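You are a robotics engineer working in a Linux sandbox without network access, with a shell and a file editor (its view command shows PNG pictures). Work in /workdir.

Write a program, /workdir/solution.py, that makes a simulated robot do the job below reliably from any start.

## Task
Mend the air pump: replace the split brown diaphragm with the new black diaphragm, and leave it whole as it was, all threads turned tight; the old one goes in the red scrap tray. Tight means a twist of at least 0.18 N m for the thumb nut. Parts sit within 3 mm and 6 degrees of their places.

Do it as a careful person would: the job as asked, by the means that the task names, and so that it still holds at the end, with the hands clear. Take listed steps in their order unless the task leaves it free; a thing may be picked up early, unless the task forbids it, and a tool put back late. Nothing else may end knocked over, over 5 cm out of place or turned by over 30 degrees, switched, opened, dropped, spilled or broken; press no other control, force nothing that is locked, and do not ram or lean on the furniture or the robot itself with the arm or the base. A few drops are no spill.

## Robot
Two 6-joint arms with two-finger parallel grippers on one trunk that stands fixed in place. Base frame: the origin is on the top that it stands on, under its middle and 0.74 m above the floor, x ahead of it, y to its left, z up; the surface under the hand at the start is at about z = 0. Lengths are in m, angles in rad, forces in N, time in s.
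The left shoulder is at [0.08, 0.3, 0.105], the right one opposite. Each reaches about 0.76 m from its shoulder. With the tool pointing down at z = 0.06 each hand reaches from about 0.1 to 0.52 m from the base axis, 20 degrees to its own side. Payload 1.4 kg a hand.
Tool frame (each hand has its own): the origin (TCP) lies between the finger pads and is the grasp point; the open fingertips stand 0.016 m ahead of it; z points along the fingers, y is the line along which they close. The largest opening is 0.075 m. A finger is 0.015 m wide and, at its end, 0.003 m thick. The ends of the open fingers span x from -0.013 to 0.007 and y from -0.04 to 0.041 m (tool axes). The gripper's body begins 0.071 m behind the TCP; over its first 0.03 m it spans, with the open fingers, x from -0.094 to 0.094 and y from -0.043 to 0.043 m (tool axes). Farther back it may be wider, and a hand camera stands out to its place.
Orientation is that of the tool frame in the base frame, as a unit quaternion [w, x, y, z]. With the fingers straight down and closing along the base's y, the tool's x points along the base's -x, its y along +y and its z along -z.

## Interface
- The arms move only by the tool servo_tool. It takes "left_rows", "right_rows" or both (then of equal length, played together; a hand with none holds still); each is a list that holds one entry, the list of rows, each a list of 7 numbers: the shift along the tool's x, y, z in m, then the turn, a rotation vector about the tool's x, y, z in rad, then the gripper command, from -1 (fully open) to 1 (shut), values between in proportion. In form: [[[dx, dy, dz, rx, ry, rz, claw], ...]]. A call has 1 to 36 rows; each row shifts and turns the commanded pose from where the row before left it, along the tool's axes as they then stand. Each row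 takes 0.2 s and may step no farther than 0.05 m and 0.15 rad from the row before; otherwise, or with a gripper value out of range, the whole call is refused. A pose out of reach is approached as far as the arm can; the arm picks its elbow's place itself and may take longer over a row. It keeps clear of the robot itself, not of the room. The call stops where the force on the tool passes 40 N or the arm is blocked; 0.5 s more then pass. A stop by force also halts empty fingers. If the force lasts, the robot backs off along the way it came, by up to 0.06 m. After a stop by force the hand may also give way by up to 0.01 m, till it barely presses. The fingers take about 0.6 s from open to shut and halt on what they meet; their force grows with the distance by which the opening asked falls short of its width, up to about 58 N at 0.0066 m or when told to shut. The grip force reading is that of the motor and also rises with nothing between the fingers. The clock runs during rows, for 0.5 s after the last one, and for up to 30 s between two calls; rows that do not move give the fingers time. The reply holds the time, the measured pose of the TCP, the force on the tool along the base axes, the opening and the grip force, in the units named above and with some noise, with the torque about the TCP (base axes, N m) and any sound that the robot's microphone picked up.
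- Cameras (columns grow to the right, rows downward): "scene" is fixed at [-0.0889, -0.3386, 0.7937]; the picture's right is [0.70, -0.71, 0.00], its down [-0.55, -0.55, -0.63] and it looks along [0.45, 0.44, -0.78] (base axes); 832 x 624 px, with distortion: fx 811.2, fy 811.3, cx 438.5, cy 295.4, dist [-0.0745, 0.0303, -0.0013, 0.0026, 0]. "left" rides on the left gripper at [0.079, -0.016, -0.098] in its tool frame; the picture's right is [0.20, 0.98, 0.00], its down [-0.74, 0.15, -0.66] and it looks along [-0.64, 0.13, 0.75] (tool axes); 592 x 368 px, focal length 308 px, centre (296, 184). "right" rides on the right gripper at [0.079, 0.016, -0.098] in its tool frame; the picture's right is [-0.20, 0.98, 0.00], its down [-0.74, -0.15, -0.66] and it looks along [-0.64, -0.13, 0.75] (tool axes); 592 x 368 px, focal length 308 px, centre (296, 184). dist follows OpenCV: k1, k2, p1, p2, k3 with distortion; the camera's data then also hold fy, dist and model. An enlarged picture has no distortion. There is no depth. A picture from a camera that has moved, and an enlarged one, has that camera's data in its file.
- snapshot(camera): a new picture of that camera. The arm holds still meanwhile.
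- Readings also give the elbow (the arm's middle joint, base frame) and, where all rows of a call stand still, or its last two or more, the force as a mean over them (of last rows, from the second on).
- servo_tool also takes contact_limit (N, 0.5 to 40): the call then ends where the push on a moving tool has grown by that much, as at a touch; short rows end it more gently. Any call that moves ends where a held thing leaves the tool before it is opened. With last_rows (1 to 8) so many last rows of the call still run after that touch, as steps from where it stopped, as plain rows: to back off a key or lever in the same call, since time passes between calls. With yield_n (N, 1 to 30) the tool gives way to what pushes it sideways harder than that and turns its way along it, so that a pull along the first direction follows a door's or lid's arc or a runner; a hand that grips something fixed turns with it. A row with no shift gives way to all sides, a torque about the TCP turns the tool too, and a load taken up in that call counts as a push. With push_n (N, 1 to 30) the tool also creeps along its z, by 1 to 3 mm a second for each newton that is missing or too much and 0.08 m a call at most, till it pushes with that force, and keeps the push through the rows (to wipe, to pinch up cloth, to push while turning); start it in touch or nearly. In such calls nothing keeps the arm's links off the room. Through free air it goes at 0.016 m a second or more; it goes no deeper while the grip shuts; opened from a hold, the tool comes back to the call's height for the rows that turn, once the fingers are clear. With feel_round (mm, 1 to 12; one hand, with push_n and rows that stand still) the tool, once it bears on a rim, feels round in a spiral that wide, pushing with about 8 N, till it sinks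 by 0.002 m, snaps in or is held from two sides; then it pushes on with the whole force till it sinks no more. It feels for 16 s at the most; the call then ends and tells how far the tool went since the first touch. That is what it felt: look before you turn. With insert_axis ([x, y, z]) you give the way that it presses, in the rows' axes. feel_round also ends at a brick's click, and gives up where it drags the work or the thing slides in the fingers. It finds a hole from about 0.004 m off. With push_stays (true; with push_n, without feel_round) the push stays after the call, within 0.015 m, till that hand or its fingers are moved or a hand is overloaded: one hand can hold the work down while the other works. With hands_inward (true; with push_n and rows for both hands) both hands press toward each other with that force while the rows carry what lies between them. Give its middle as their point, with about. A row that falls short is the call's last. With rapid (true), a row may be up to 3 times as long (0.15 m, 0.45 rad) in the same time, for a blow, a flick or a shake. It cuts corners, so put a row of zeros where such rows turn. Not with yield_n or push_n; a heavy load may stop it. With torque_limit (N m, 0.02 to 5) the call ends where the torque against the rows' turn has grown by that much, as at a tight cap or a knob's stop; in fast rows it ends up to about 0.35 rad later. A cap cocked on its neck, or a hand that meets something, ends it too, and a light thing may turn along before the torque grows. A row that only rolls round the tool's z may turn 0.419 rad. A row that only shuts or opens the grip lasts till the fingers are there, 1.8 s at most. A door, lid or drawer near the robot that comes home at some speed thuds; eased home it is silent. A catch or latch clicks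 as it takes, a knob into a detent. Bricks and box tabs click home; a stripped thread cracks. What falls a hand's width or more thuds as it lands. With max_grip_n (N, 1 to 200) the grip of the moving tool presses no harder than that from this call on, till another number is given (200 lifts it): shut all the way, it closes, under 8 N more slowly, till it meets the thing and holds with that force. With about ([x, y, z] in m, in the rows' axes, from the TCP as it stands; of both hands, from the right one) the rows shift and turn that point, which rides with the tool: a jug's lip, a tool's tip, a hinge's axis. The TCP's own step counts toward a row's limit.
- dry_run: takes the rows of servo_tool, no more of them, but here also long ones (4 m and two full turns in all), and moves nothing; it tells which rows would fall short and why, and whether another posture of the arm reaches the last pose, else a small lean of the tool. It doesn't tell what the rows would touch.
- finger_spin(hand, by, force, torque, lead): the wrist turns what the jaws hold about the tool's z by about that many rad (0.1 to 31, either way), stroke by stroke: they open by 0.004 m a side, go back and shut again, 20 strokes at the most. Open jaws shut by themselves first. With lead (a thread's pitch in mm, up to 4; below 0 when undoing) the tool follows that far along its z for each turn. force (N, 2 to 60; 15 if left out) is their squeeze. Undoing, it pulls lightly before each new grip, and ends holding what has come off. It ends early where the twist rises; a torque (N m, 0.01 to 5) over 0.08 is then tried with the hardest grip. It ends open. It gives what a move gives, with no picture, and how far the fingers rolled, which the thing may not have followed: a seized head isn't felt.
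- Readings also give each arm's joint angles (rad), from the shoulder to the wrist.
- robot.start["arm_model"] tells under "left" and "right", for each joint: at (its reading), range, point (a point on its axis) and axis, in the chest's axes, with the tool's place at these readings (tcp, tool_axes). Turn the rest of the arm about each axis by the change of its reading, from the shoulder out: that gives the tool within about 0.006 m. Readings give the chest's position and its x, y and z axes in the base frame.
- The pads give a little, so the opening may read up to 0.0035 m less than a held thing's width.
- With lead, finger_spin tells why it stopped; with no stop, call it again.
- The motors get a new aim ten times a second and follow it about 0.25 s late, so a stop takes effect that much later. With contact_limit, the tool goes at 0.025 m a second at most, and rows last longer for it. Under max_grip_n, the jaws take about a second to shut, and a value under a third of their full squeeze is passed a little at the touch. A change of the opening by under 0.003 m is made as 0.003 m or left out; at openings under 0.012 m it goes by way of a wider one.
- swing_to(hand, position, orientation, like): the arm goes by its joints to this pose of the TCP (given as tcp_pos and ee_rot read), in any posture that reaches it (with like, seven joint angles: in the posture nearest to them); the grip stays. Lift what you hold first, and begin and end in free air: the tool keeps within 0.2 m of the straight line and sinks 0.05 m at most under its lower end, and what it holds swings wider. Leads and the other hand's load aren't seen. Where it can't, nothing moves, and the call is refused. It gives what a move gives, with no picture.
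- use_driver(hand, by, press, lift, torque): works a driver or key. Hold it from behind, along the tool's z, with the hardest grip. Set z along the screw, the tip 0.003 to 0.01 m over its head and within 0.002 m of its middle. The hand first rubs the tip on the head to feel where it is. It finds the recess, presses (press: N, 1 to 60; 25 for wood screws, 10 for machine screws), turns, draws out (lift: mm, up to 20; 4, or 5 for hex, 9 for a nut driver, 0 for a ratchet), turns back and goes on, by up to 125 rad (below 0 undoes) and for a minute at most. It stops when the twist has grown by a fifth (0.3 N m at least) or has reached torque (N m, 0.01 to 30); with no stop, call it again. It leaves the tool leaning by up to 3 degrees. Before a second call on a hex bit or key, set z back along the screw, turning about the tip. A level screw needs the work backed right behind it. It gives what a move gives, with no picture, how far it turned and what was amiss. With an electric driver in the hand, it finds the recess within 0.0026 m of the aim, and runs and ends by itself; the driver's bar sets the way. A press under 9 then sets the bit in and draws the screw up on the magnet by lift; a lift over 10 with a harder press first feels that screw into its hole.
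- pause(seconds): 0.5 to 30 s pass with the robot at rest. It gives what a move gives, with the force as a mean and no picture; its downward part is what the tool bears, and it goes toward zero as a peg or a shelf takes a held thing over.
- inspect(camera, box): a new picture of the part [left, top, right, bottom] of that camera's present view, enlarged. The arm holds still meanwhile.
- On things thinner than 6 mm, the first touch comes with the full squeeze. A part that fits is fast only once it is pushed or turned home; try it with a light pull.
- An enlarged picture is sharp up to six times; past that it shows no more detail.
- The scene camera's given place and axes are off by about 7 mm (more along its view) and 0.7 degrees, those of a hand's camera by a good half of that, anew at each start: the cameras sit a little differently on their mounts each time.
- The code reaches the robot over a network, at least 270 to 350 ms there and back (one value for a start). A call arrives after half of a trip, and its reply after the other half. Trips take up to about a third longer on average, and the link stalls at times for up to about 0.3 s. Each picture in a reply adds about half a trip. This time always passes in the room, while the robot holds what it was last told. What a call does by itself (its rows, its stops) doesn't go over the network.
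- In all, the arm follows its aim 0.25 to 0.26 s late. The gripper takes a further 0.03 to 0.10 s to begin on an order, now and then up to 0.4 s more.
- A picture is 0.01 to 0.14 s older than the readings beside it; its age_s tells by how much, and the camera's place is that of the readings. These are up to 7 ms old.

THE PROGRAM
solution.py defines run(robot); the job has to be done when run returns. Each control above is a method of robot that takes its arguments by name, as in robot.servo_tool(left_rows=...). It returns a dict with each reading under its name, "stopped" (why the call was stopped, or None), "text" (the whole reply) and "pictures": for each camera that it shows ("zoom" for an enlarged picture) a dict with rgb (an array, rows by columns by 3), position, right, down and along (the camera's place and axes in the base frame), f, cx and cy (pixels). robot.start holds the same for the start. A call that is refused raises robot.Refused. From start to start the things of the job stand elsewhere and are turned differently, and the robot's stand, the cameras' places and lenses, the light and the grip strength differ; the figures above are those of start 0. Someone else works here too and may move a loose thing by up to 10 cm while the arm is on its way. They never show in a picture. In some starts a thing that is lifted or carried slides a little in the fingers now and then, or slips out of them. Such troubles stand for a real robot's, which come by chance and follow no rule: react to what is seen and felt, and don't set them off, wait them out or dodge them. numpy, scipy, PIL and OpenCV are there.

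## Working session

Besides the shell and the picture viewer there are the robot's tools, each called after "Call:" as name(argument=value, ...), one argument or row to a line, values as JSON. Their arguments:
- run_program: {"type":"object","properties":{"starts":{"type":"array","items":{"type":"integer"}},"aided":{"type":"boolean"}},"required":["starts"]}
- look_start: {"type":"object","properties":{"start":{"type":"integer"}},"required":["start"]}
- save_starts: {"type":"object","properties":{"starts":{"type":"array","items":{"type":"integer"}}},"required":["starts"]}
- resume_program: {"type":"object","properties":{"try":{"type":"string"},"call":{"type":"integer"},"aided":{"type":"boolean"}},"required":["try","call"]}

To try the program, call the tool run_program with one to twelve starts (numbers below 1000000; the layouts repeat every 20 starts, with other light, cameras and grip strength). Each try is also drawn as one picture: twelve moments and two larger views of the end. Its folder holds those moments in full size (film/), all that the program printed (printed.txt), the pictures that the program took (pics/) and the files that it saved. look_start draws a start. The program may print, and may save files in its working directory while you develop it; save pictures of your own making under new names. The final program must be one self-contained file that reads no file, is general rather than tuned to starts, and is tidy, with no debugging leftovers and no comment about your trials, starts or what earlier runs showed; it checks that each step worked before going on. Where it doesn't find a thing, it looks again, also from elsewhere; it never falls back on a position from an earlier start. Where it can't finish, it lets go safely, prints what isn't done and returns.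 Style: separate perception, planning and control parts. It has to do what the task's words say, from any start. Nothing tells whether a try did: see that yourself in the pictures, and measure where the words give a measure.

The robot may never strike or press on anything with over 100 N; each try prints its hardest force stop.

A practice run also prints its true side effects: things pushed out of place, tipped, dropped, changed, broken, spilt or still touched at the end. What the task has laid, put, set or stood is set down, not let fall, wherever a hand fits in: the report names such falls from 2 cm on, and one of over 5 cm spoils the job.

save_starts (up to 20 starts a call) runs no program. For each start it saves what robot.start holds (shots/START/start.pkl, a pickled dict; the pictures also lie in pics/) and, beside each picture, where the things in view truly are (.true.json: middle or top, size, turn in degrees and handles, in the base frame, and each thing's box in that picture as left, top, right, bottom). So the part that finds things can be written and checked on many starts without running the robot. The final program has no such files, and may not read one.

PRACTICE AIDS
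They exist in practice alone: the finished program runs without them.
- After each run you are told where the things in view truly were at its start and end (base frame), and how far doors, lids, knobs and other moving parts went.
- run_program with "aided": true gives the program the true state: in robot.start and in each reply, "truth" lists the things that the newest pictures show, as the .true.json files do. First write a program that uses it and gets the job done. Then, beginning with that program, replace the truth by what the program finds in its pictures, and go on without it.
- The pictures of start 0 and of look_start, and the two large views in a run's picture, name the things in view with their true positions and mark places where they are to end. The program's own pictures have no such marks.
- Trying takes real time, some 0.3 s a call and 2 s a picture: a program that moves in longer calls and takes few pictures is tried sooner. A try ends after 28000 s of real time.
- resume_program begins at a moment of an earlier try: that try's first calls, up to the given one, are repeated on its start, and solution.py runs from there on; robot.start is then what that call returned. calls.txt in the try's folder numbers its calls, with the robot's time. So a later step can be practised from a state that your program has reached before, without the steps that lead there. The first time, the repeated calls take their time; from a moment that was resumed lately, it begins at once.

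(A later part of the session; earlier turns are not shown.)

```bash
cd /workdir && wc -l src/* && ls
```

```text
   110 src/00_head.py
   225 src/10_view.py
   158 src/20_shapes.py
    41 src/22_board.py
    43 src/25_fingers.py
   158 src/30_parts.py
   178 src/32_find.py
   148 src/40_kin.py
    96 src/42_clear.py
   193 src/45_plan.py
   104 src/47_two.py
   171 src/50_hand.py
   158 src/55_station.py
   197 src/57_skills.py
   332 src/60_job.py
  2312 total
build.sh
ck
dev
ev.py
exp.py
kin.py
lg.py
lib0.py
lib1.py
mg.py
mont.py
off.py
pics
pr.sh
rect.py
runs
shots
solution.py
src
st.sh
start0
sub.py
summ.py
t1.py
t10.py
t11.py
t12.py
t13.py
t14.py
t15.py
t16.py
t17.py
t18.py
t19.py
t2.py
t20.py
t21.py
t22.py
t23.py
t24.py
t25.py
t26.py
t27.py
t28.py
t29.py
t3.py
t30.py
t31.py
t32.py
t33.py
t34.py
t35.py
t36.py
t37.py
t4.py
t5.py
t6.py
t7.py
t8.py
t9.py
tr.sh
v
vis0.py
vis1.py
```

```bash
cd /workdir && cat src/00_head* src/10_view* src/20_shapes*
```

```text
"""Mend the air pump: swap its split diaphragm for the new one and close it up again.

The grid printed on the project board serves as a calibration plate. Every picture is registered
to it, which tells where a hand truly is, and the parts are found by fitting their edges.
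"""
from copy import copy
from dataclasses import dataclass, replace
from functools import cache, cached_property, partial
from itertools import groupby, islice, product, takewhile

import cv2
import numpy as np
from numpy.linalg import inv, norm
from scipy.spatial import ConvexHull, cKDTree
from scipy.spatial.transform import Rotation

MM = 0.001
DEG = np.pi / 180
UP = np.array([0.0, 0.0, 1.0])
ZERO = np.zeros(3)


class Trouble(Exception):
    """A step has not worked."""


class Lost(Trouble):
    """A part is not where it was thought to be."""

    def __init__(self, part, how="is not to be seen where it was"):
        super().__init__(f"the {part.name} {how}")
        self.part = part


# ======================================================================================
# Geometry: poses are 4 x 4 matrices
# ======================================================================================

def rot(vector):
    return cv2.Rodrigues(np.asarray(vector, float))[0]


def rotvec(R):
    return Rotation.from_matrix(R).as_rotvec()


def frame(R=np.eye(3), p=(0, 0, 0)):
    T = np.eye(4)
    T[:3, :3], T[:3, 3] = R, p
    return T


def flat(x=0.0, y=0.0, z=0.0, yaw=0.0):
    return frame(rot([0, 0, yaw]), (x, y, z))


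def apply(T, points):
    return np.asarray(points) @ T[:3, :3].T + T[:3, 3]


def raised(T, dz):
    return flat(z=dz) @ T


def nudged(T, twist):
    """T shifted and turned about its own origin, along the axes of the frame it is given in."""
    return frame(rot(twist[3:]) @ T[:3, :3], T[:3, 3] + twist[:3])


def difference(A, B):
    """The twist that nudges A onto B."""
    return np.r_[B[:3, 3] - A[:3, 3], rotvec(B[:3, :3] @ A[:3, :3].T)]


def between(A, B, shift, turn):
    """Poses on the straight way from A to B, without A."""
    twist = difference(A, B)
    count = max(1, int(np.ceil(max(norm(twist[:3]) / shift, norm(twist[3:]) / turn))))
    return [nudged(A, twist * (k + 1) / count) for k in range(count)]


def about(point, turn):
    """The motion that turns by a rotation vector about a point."""
    R = rot(turn)
    return frame(R, point - R @ point)


def unit(v):
    return np.asarray(v, float) / max(norm(v), 1e-12)


def wrap(angle):
    return (angle + np.pi) % (2 * np.pi) - np.pi


def angle_about(axis, a, b):
    return np.arctan2(axis @ np.cross(a, b), a @ b - (axis @ a) * (axis @ b))


def yaw_of(T):
    return np.arctan2(T[1, 0], T[0, 0])


def tilt_of(T):
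    return np.arccos(np.clip(T[2, 2], -1, 1))


def pointing_down(position, heading, lean=0.0):
    """A tool pose with the fingers down, leaning toward the heading, along which the hand's camera looks."""
    return frame(rot([0, 0, heading]) @ rot([0, -lean, 0]) @ np.diag([-1.0, 1.0, -1.0]), position)


# ======================================================================================
# Perception: pictures, and the board's grid as a calibration plate
# ======================================================================================

BOARD_TOP = 9 * MM
BOARD_HALF = np.array([300, 145]) * MM
GRID_PITCH = 40 * MM
GRID_PHASE = np.array([0, 5]) * MM


def sample(image, uv):
    """Bilinear samples at pixel positions of any shape."""
    count = uv[..., 0].size
    table = np.zeros((-(-max(count, 1) // 512) * 512, 2), np.float32)
    table[:count] = uv.reshape(-1, 2)
    values = cv2.remap(image, table.reshape(-1, 512, 2), None, cv2.INTER_LINEAR, borderMode=cv2.BORDER_REPLICATE)
    return values.reshape((len(table),) + image.shape[2:])[:count].reshape(uv.shape[:-1] + image.shape[2:])


def derivative(image, du, dv):
    return cv2.Sobel(image, cv2.CV_32F, du, dv, ksize=3) / (8 if du + dv == 1 else 4)


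class View:
    """An undistorted picture with its camera's pose, as given and as best known."""

    def __init__(self, picture):
        self.f = float(picture["f"])
        self.centre = np.array([picture["cx"], picture["cy"]], float) - 0.5
        self.rgb = np.ascontiguousarray(picture["rgb"])
        self.size = np.array(self.rgb.shape[1::-1])
        if picture.get("dist") is not None:
            lens, ideal = (np.array([[self.f, 0, self.centre[0]], [0, fy, self.centre[1]], [0, 0, 1]])
                           for fy in (picture["fy"], self.f))
            self.rgb = cv2.undistort(self.rgb, lens, np.array(picture["dist"], float), None, ideal)
        u, _, vt = np.linalg.svd(np.array([picture["right"], picture["down"], picture["along"]], float).T)
        self.given = frame(u @ vt, picture["position"])
        self.pose = self.given.copy()
        self.covered = np.zeros(self.rgb.shape[:2], np.uint8)
        self.registered, self.grey, self.matches = False, None, {}

    @property
    def eye(self):
        return self.pose[:3, 3]

    def project(self, points):
        local = apply(inv(self.pose), points)
        return np.clip(local[..., :2] / np.maximum(local[..., 2:], 1e-4) * self.f + self.centre, -2e4, 2e4)

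    def rays(self, uv):
        uv = np.asarray(uv, float)
        return np.concatenate([(uv - self.centre) / self.f, np.ones(uv.shape[:-1] + (1,))], -1)

    def on_plane(self, uv, z, pose=None):
        pose = self.pose if pose is None else pose
        rays = self.rays(uv) @ pose[:3, :3].T
        return pose[:3, 3] + rays * (z - pose[2, 3]) / np.minimum(rays[..., 2:], -1e-3)

    def shows(self, uv, margin=3):
        inside = (uv > margin).all(-1) & (uv < self.size - 1 - margin).all(-1)
        return inside & (sample(self.covered, uv) == 0)

    def mask(self, clouds):
        """The pixels within the outline of any of these clouds of points."""
        mask = np.zeros(self.rgb.shape[:2], np.uint8)
        for cloud in clouds:
            ahead = cloud[apply(inv(self.pose), cloud)[:, 2] > 5 * MM]
            if len(ahead):
                cv2.fillConvexPoly(mask, cv2.convexHull(np.round(self.project(ahead)).astype(np.int32)), 1)
        return mask

    @cached_property
    def tones(self):
        """Brightness, red over green and blue over green, as logarithms."""
        log = np.log(cv2.GaussianBlur(self.rgb.astype(np.float32), (0, 0), 0.8) + 3)
        return np.dstack([log.mean(2), log[..., 0] - log[..., 1], log[..., 2] - log[..., 1]])

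    def balance(self, board, fallback):
        """Takes the board's grey as the measure for colours."""
        spots = np.mgrid[-1:1:70j, -1:1:35j].reshape(2, -1).T * (BOARD_HALF - 0.01)
        spots = apply(board, np.c_[spots, np.full(len(spots), BOARD_TOP)])
        uv = self.project(spots)
        tones = sample(self.tones, uv[self.shows(uv)])
        self.grey = fallback
        if len(tones) > 150:
            light = tones[tones[:, 0] >= np.median(tones[:, 0])]
            tint = np.median(light[:, 1:], axis=0)
            greys = tones[norm(tones[:, 1:] - tint, axis=1) < 0.08]
            if len(greys) > 0.3 * len(tones):
                self.grey = np.r_[np.percentile(greys[:, 0], 60), tint].astype(np.float32)

    def match(self, colour):
        """From 0 to 1, how well each pixel has a colour, which is given as the ranges of its tones over the grey."""
        if colour not in self.matches:
            low, high = np.array(colour, np.float32).T + self.grey
            within = np.minimum(self.tones - low, high - self.tones) / np.float32([0.2, 0.06, 0.06])
            self.matches[colour] = np.clip(within.min(2) + 0.5, 0, 1)
        return self.matches[colour]

    @cached_property
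    def gradients(self):
        colour = cv2.GaussianBlur(self.rgb.astype(np.float32), (0, 0), 0.9) + 14
        features = np.dstack([np.sqrt(colour.mean(2)) / 7, 1.5 * np.log(colour[..., 0] / colour[..., 1]),
                              1.5 * np.log(colour[..., 2] / colour[..., 1])])
        return derivative(features, 1, 0), derivative(features, 0, 1)


def line_filter(angle, width=1.1, length=3.5):
    """Answers to a thin dark line whose normal has this angle."""
    v, u = np.mgrid[-8:9, -8:9]
    across, along = (u * np.cos(angle) + v * np.sin(angle)) / width, (v * np.cos(angle) - u * np.sin(angle)) / length
    bell = np.exp(-(across ** 2 + along ** 2) / 2)
    kernel = bell * (across ** 2 - (bell * across ** 2).sum() / bell.sum())
    return (kernel / norm(kernel)).astype(np.float32)


def thin_lines(view):
    """Points on thin dark lines over grey ground that stand out from the grain, and the lines' normals."""
    rgb = view.rgb.astype(np.float32)
    grey, angles = rgb.mean(2), np.arange(12) * np.pi / 12
    answers = np.array([cv2.filter2D(grey, -1, line_filter(angle)) for angle in angles])
    strength = answers.max(0)
    crosswise = np.take_along_axis(answers, (answers.argmax(0)[None] + 6) % 12, 0)[0]
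    grain = cv2.medianBlur(np.clip(np.abs(crosswise) * 20, 0, 255).astype(np.uint8), 25) / 20 + 0.25
    rows, columns = np.nonzero((strength > 4.5 * grain) & (strength > 3 * np.abs(crosswise)) & (view.covered == 0))
    angle = np.angle(np.exp(2j * angles) @ np.maximum(answers[:, rows, columns], 0) ** 2) / 2
    points, normals = np.c_[columns, rows].astype(float), np.c_[np.cos(angle), np.sin(angle)]
    left, middle, right = (sample(strength, points + k * normals) for k in (-1, 0, 1))
    keep = (middle >= left) & (middle > right)
    offsets = 0.5 * (left - right)[keep] / (left - 2 * middle + right)[keep]
    points, normals = points[keep] + offsets[:, None] * normals[keep], normals[keep]

    along = np.arange(-4, 5, 2)[:, None, None] * normals[:, ::-1] * [-1, 1]
    before, middle, after = (sample(grey, points + along + 3 * k * normals).mean(0) for k in (-1, 0, 1))
    depth = np.minimum(before, after) - middle
    colour = sample(cv2.GaussianBlur(rgb, (0, 0), 2), points)
    keep = ((depth > 0.25 * np.abs(before - after)) & (depth < 0.3 * middle) & view.shows(points, 5)
            & (np.ptp(colour, axis=1) < 0.33 * (colour.max(1) + 5)) & (middle > 30))
    return points[keep], normals[keep]


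class GridFit:
    """Finds a camera's pose in the board's frame from the grid lines in its picture."""

    def __init__(self, view, guess, doubt):
        self.view, self.guess, self.doubt, self.prior = view, guess, doubt, inv(doubt)
        points, normals = thin_lines(view)
        ground = view.on_plane(points, BOARD_TOP, guess)
        keep = (np.abs(ground[:, :2]) < BOARD_HALF + 0.01 + 3 * np.sqrt(doubt[0, 0])).all(1)
        keep &= norm(ground - guess[:3, 3], axis=1) < max(0.5, 2 * guess[2, 3])
        self.rays, self.normals, self.index = view.rays(points[keep]), normals[keep], np.arange(keep.sum())

    def slants(self, R, family=None):
        """How far each point's direction is from that of the grid lines of the nearer family, and that family."""
        directions = [R[k, :2] - self.rays[:, :2] * R[k, 2] for k in (1, 0)]
        slants = np.array([(d * self.normals).sum(1) / norm(d, axis=1) for d in directions]).T
        family = np.abs(slants).argmin(1) if family is None else family
        return slants[self.index, family], family

    def slopes(self, R, family):
        rays = self.rays @ R.T
        return rays[self.index, family] / -np.minimum(rays[:, 2], -1e-3)

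    def orientation(self):
        """The camera's turn from the lines' directions alone."""
        R = self.guess[:3, :3]
        for scale in (0.2, 0.15, 0.1, 0.07, 0.05, 0.04):
            error, family = self.slants(R)
            J = np.array([self.slants(rot(1e-4 * axis) @ R, family)[0] - error for axis in np.eye(3)]).T / 1e-4
            weighted = J.T / (1 + (error / scale) ** 2) ** 2
            R = rot(-np.linalg.solve(weighted @ J + 0.5 * np.eye(3), weighted @ error)) @ R
        return R

    def placed(self, R, pivot):
        """The camera, so turned about the pivot, shifted to agree with the lines' spacing and phase."""
        near = apply(self.guess, pivot) - R @ pivot
        slant, family = self.slants(R)
        slopes = self.slopes(R, family)
        heights = near[2] - BOARD_TOP + np.linspace(-3, 3, 31) * min(np.sqrt(self.doubt[2, 2]), 8 * MM)
        waves = np.array([np.exp(2j * np.pi * heights[:, None] * slopes[(family == k) & (np.abs(slant) < 0.15)]
                                 / GRID_PITCH).sum(1) for k in (0, 1)])
        best = np.abs(waves).sum(0).argmax()
        xy = GRID_PHASE - np.angle(waves[:, best]) / (2 * np.pi) * GRID_PITCH
        return frame(R, np.r_[xy + GRID_PITCH * np.round((near[:2] - xy) / GRID_PITCH), heights[best] + BOARD_TOP])

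    def misses(self, T, family, lines):
        planes = np.zeros((len(lines), 3))
        planes[self.index, family], planes[:, 2] = T[2, 3] - BOARD_TOP, lines - T[:2, 3][family]
        planes = planes @ T[:3, :3]
        return (planes * self.rays).sum(1) / norm(planes[:, :2], axis=1) * self.view.f

    def refine(self, T):
        """A score, the pose, the information that the lines hold on it, and how many points of each family fit."""
        for scale in (8, 6, 4, 3, 2, 1.5, 1, 0.7, 0.5):
            slant, family = self.slants(T[:3, :3])
            place = T[:2, 3][family] + self.slopes(T[:3, :3], family) * (T[2, 3] - BOARD_TOP)
            lines = GRID_PHASE[family] + GRID_PITCH * np.round((place - GRID_PHASE[family]) / GRID_PITCH)
            error = self.misses(T, family, lines)
            J = np.array([self.misses(nudged(T, 1e-5 * step), family, lines) - error for step in np.eye(6)]).T / 1e-5
            weights = 1 / (1 + (error / scale) ** 2 + (slant / 0.12) ** 4) ** 2
            weighted = J.T * weights / (4 * max(scale, 1) ** 2)
            off, information = difference(T, self.guess), weighted @ J
            T = nudged(T, np.linalg.solve(information + self.prior, self.prior @ off - weighted @ error))
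        counts = np.bincount(family[(np.abs(error) < 0.8) & (np.abs(slant) < 0.15)], minlength=2)
        return weights.sum() - off @ self.prior @ off, T, information, counts


def register(view, board, doubt, pivot):
    """Sets the view's pose from the grid and returns its covariance, or None if the grid is not made out.

    `doubt` is the covariance of the view's present pose, and `pivot` the point that is best known in it.
    """
    spin = np.kron(np.eye(2), board[:3, :3])
    grid = GridFit(view, inv(board) @ view.pose, spin.T @ doubt @ spin)
    if len(grid.index) < 80:
        return None
    starts = grid.guess, grid.placed(grid.guess[:3, :3], pivot), grid.placed(grid.orientation(), pivot)
    _, T, information, counts = max((grid.refine(start) for start in starts), key=lambda result: result[0])
    off = difference(grid.guess, T)
    if counts.min() < 40 or counts.sum() < 0.4 * len(grid.index) or off @ grid.prior @ off > 60:
        return None
    view.pose, view.registered = board @ T, True
    return spin @ inv(information + 0.01 * grid.prior) @ spin.T


# ======================================================================================
# Perception: fitting the edges of known shapes to pictures
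# ======================================================================================

def points_along(a, b, step):
    count = max(2, int(norm(np.subtract(b, a)) / step))
    shares = (np.arange(count)[:, None] + 0.5) / count
    return a + shares * np.subtract(b, a), np.tile(unit(np.subtract(b, a)), (count, 1))


class Wire:
    """Straight edges that hide nothing."""
    normals = None

    def __init__(self, segments):
        self.segments = np.array(segments, float)

    def edges(self, eye, step):
        return [points_along(a, b, step) for a, b in self.segments]


class Box(Wire):
    """Corners in millimetres."""

    def __init__(self, low, high):
        low, high = np.array(low) * MM, np.array(high) * MM
        corners = [np.where(pick, high, low) for pick in np.ndindex(2, 2, 2)]
        super().__init__([(a, b) for a in corners for b in corners if (b > a).sum() == 1 and (b >= a).all()])
        self.normals, self.offsets = np.r_[np.eye(3), -np.eye(3)], np.r_[high, -low]


class Cylinder:
    """Upright, on the x axis, in millimetres; without a top it is just a circle, as the rim of a hole is."""

    def __init__(self, x, radius, bottom, top=None):
        self.middle, self.radius = np.array([x * MM, 0, 0]), radius * MM
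        self.heights, self.normals = [z * MM for z in (bottom, top) if z is not None], None
        if top is not None:
            sides = self.spokes(np.arange(20) * np.pi / 10)
            self.normals = np.r_[sides, [UP, -UP]]
            self.offsets = np.r_[sides @ self.middle + 0.985 * self.radius, top * MM, -bottom * MM]

    @staticmethod
    def spokes(angles):
        return np.c_[np.cos(angles), np.sin(angles), np.zeros(len(angles))]

    def edges(self, eye, step):
        spokes = self.spokes(np.linspace(0, 2 * np.pi, max(12, int(2 * np.pi * self.radius / step)), endpoint=False))
        edges = [(self.middle + self.radius * spokes + UP * z, np.cross(UP, spokes)) for z in self.heights]
        x, y, _ = eye - self.middle
        if len(self.heights) == 2 and np.hypot(x, y) > 1.2 * self.radius:
            for spoke in self.spokes(np.arctan2(y, x) + np.array([-1, 1]) * np.arccos(self.radius / np.hypot(x, y))):
                edges.append(points_along(*(self.middle + self.radius * spoke + UP * z for z in self.heights), step))
        return edges


class Placed:
    """A shape that is moved to a pose, and perhaps squashed with it."""

    def __init__(self, shape, pose):
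        self.shape, self.pose, self.normals = shape, pose, None
        if shape.normals is not None:
            self.normals = shape.normals @ inv(pose[:3, :3])
            self.offsets = shape.offsets + self.normals @ pose[:3, 3]

    def edges(self, eye, step):
        return [(apply(self.pose, points), directions @ self.pose[:3, :3].T)
                for points, directions in self.shape.edges(apply(inv(self.pose), eye), step)]


def placed(shapes, pose):
    return [Placed(shape, pose) for shape in shapes]


def edge_points(shapes, step=6 * MM):
    return np.vstack([points for shape in shapes for points, _ in shape.edges(UP, step)])


def hits(eye, rays, shapes):
    """Where each ray first meets one of the shapes, in lengths of that ray."""
    first = np.full(len(rays), np.inf)
    for shape in shapes:
        if shape.normals is not None:
            slopes = rays @ shape.normals.T + 1e-12
            crossings = (shape.offsets - 0.1 * MM - shape.normals @ eye) / slopes
            enter = np.where(slopes < 0, crossings, 0).max(1)
            leave = np.where(slopes > 0, crossings, np.inf).min(1)
            first = np.where(enter < leave, np.minimum(first, enter), first)
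    return first


def outline(view, shapes, pose, others=()):
    """The edge points that should show: in the shape's frame, as pixels, and the edges' outward normals there."""
    eye = apply(inv(pose), view.eye)
    edges = [edge for shape in shapes for edge in shape.edges(eye, max(4 * norm(eye) / view.f, 0.5 * MM))]
    points, directions = (np.vstack(column) for column in zip(*edges))
    keep = view.shows(view.project(apply(pose, points)))
    points, directions = points[keep], directions[keep]
    world = apply(pose, points)
    keep = np.minimum(hits(eye, points - eye, shapes), hits(view.eye, world - view.eye, others)) > 1
    points, directions, uv = points[keep], directions[keep], view.project(world[keep])
    along = view.project(apply(pose, points + 1e-4 * directions)) - uv
    along /= norm(along, axis=1, keepdims=True) + 1e-12
    normals = along[:, ::-1] * [-1, 1]
    inward = ((uv - uv.sum(0) / max(len(uv), 1)) * normals).sum(1) < 0
    return points, uv, np.where(inward[:, None], -normals, normals)


def nearest_edges(view, uv, normals, reach):
    """For each point, the offset along its normal to an edge in the picture, and how clear that edge is."""
    offsets = np.arange(-np.ceil(2.5 * reach), np.ceil(2.5 * reach) + 0.1, 0.5)
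    du, dv = (sample(gradient, uv[:, None] + normals[:, None] * offsets[:, None]) for gradient in view.gradients)
    nu, nv = normals[:, 0, None, None], normals[:, 1, None, None]
    across, along = norm(du * nu + dv * nv, axis=-1), norm(du * nv - dv * nu, axis=-1)
    middle = across[:, 1:-1]
    peaks = (middle >= across[:, :-2]) & (middle > across[:, 2:]) & (middle > 2 * along[:, 1:-1])
    clarity = peaks * middle ** 2 / (middle ** 2 + 0.025 ** 2)
    best, index = (clarity * np.exp(-0.5 * (offsets[1:-1] / reach) ** 2)).argmax(1), np.arange(len(uv))
    left, centre, right = (across[index, best + k] for k in range(3))
    shift = np.clip(0.25 * (left - right) / np.minimum(left - 2 * centre + right, -1e-9), -0.5, 0.5)
    return offsets[best + 1] + shift, clarity[index, best]


def moved(pose, twist):
    return pose @ frame(rot(twist[3:]), twist[:3])


class Fit:
    """The pose at which the shapes' edges best match the views.

    `spread` tells how far the pose may lie from the guess, along and about the shapes' own axes. `support` is
    the share of the edge points that were found. Light makes outlines swell or shrink a little, which is allowed for.
    """
    SWELL = 0.25 * MM

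    def __init__(self, views, shapes, guess, spread, others=(), start=None, reaches=(6, 4, 3, 2, 1.5, 1, 1)):
        self.pose, swell = (guess if start is None else start).copy(), 0.0
        prior = np.diag(np.maximum(np.r_[spread, self.SWELL], 1e-6) ** -2.0)
        for reach in reaches:
            off = inv(guess) @ self.pose
            information, pull = prior.copy(), -prior @ np.r_[off[:3, 3], rotvec(off[:3, :3]), swell]
            self.found = self.count = 0
            for view in views:
                points, uv, normals = outline(view, shapes(view) if callable(shapes) else shapes, self.pose, others)
                scale = view.f / norm(apply(self.pose, points) - view.eye, axis=1)
                offsets, clarity = nearest_edges(view, uv + normals * (swell * scale)[:, None], normals, reach)
                J = np.array([((view.project(apply(moved(self.pose, 1e-5 * step), points)) - uv) * normals).sum(1) / 1e-5
                              for step in np.eye(6)] + [scale]).T
                weighted = J.T * clarity / (1 + (offsets / reach) ** 2) ** 2 / 4
                information += weighted @ J
                pull += weighted @ offsets
                self.found += clarity[np.abs(offsets) < 1.2].sum()
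                self.count += len(points)
            step = np.linalg.solve(information, pull)
            self.pose, swell = moved(self.pose, step[:6]), swell + step[6]
        self.support = self.found / max(self.count, 1)
```

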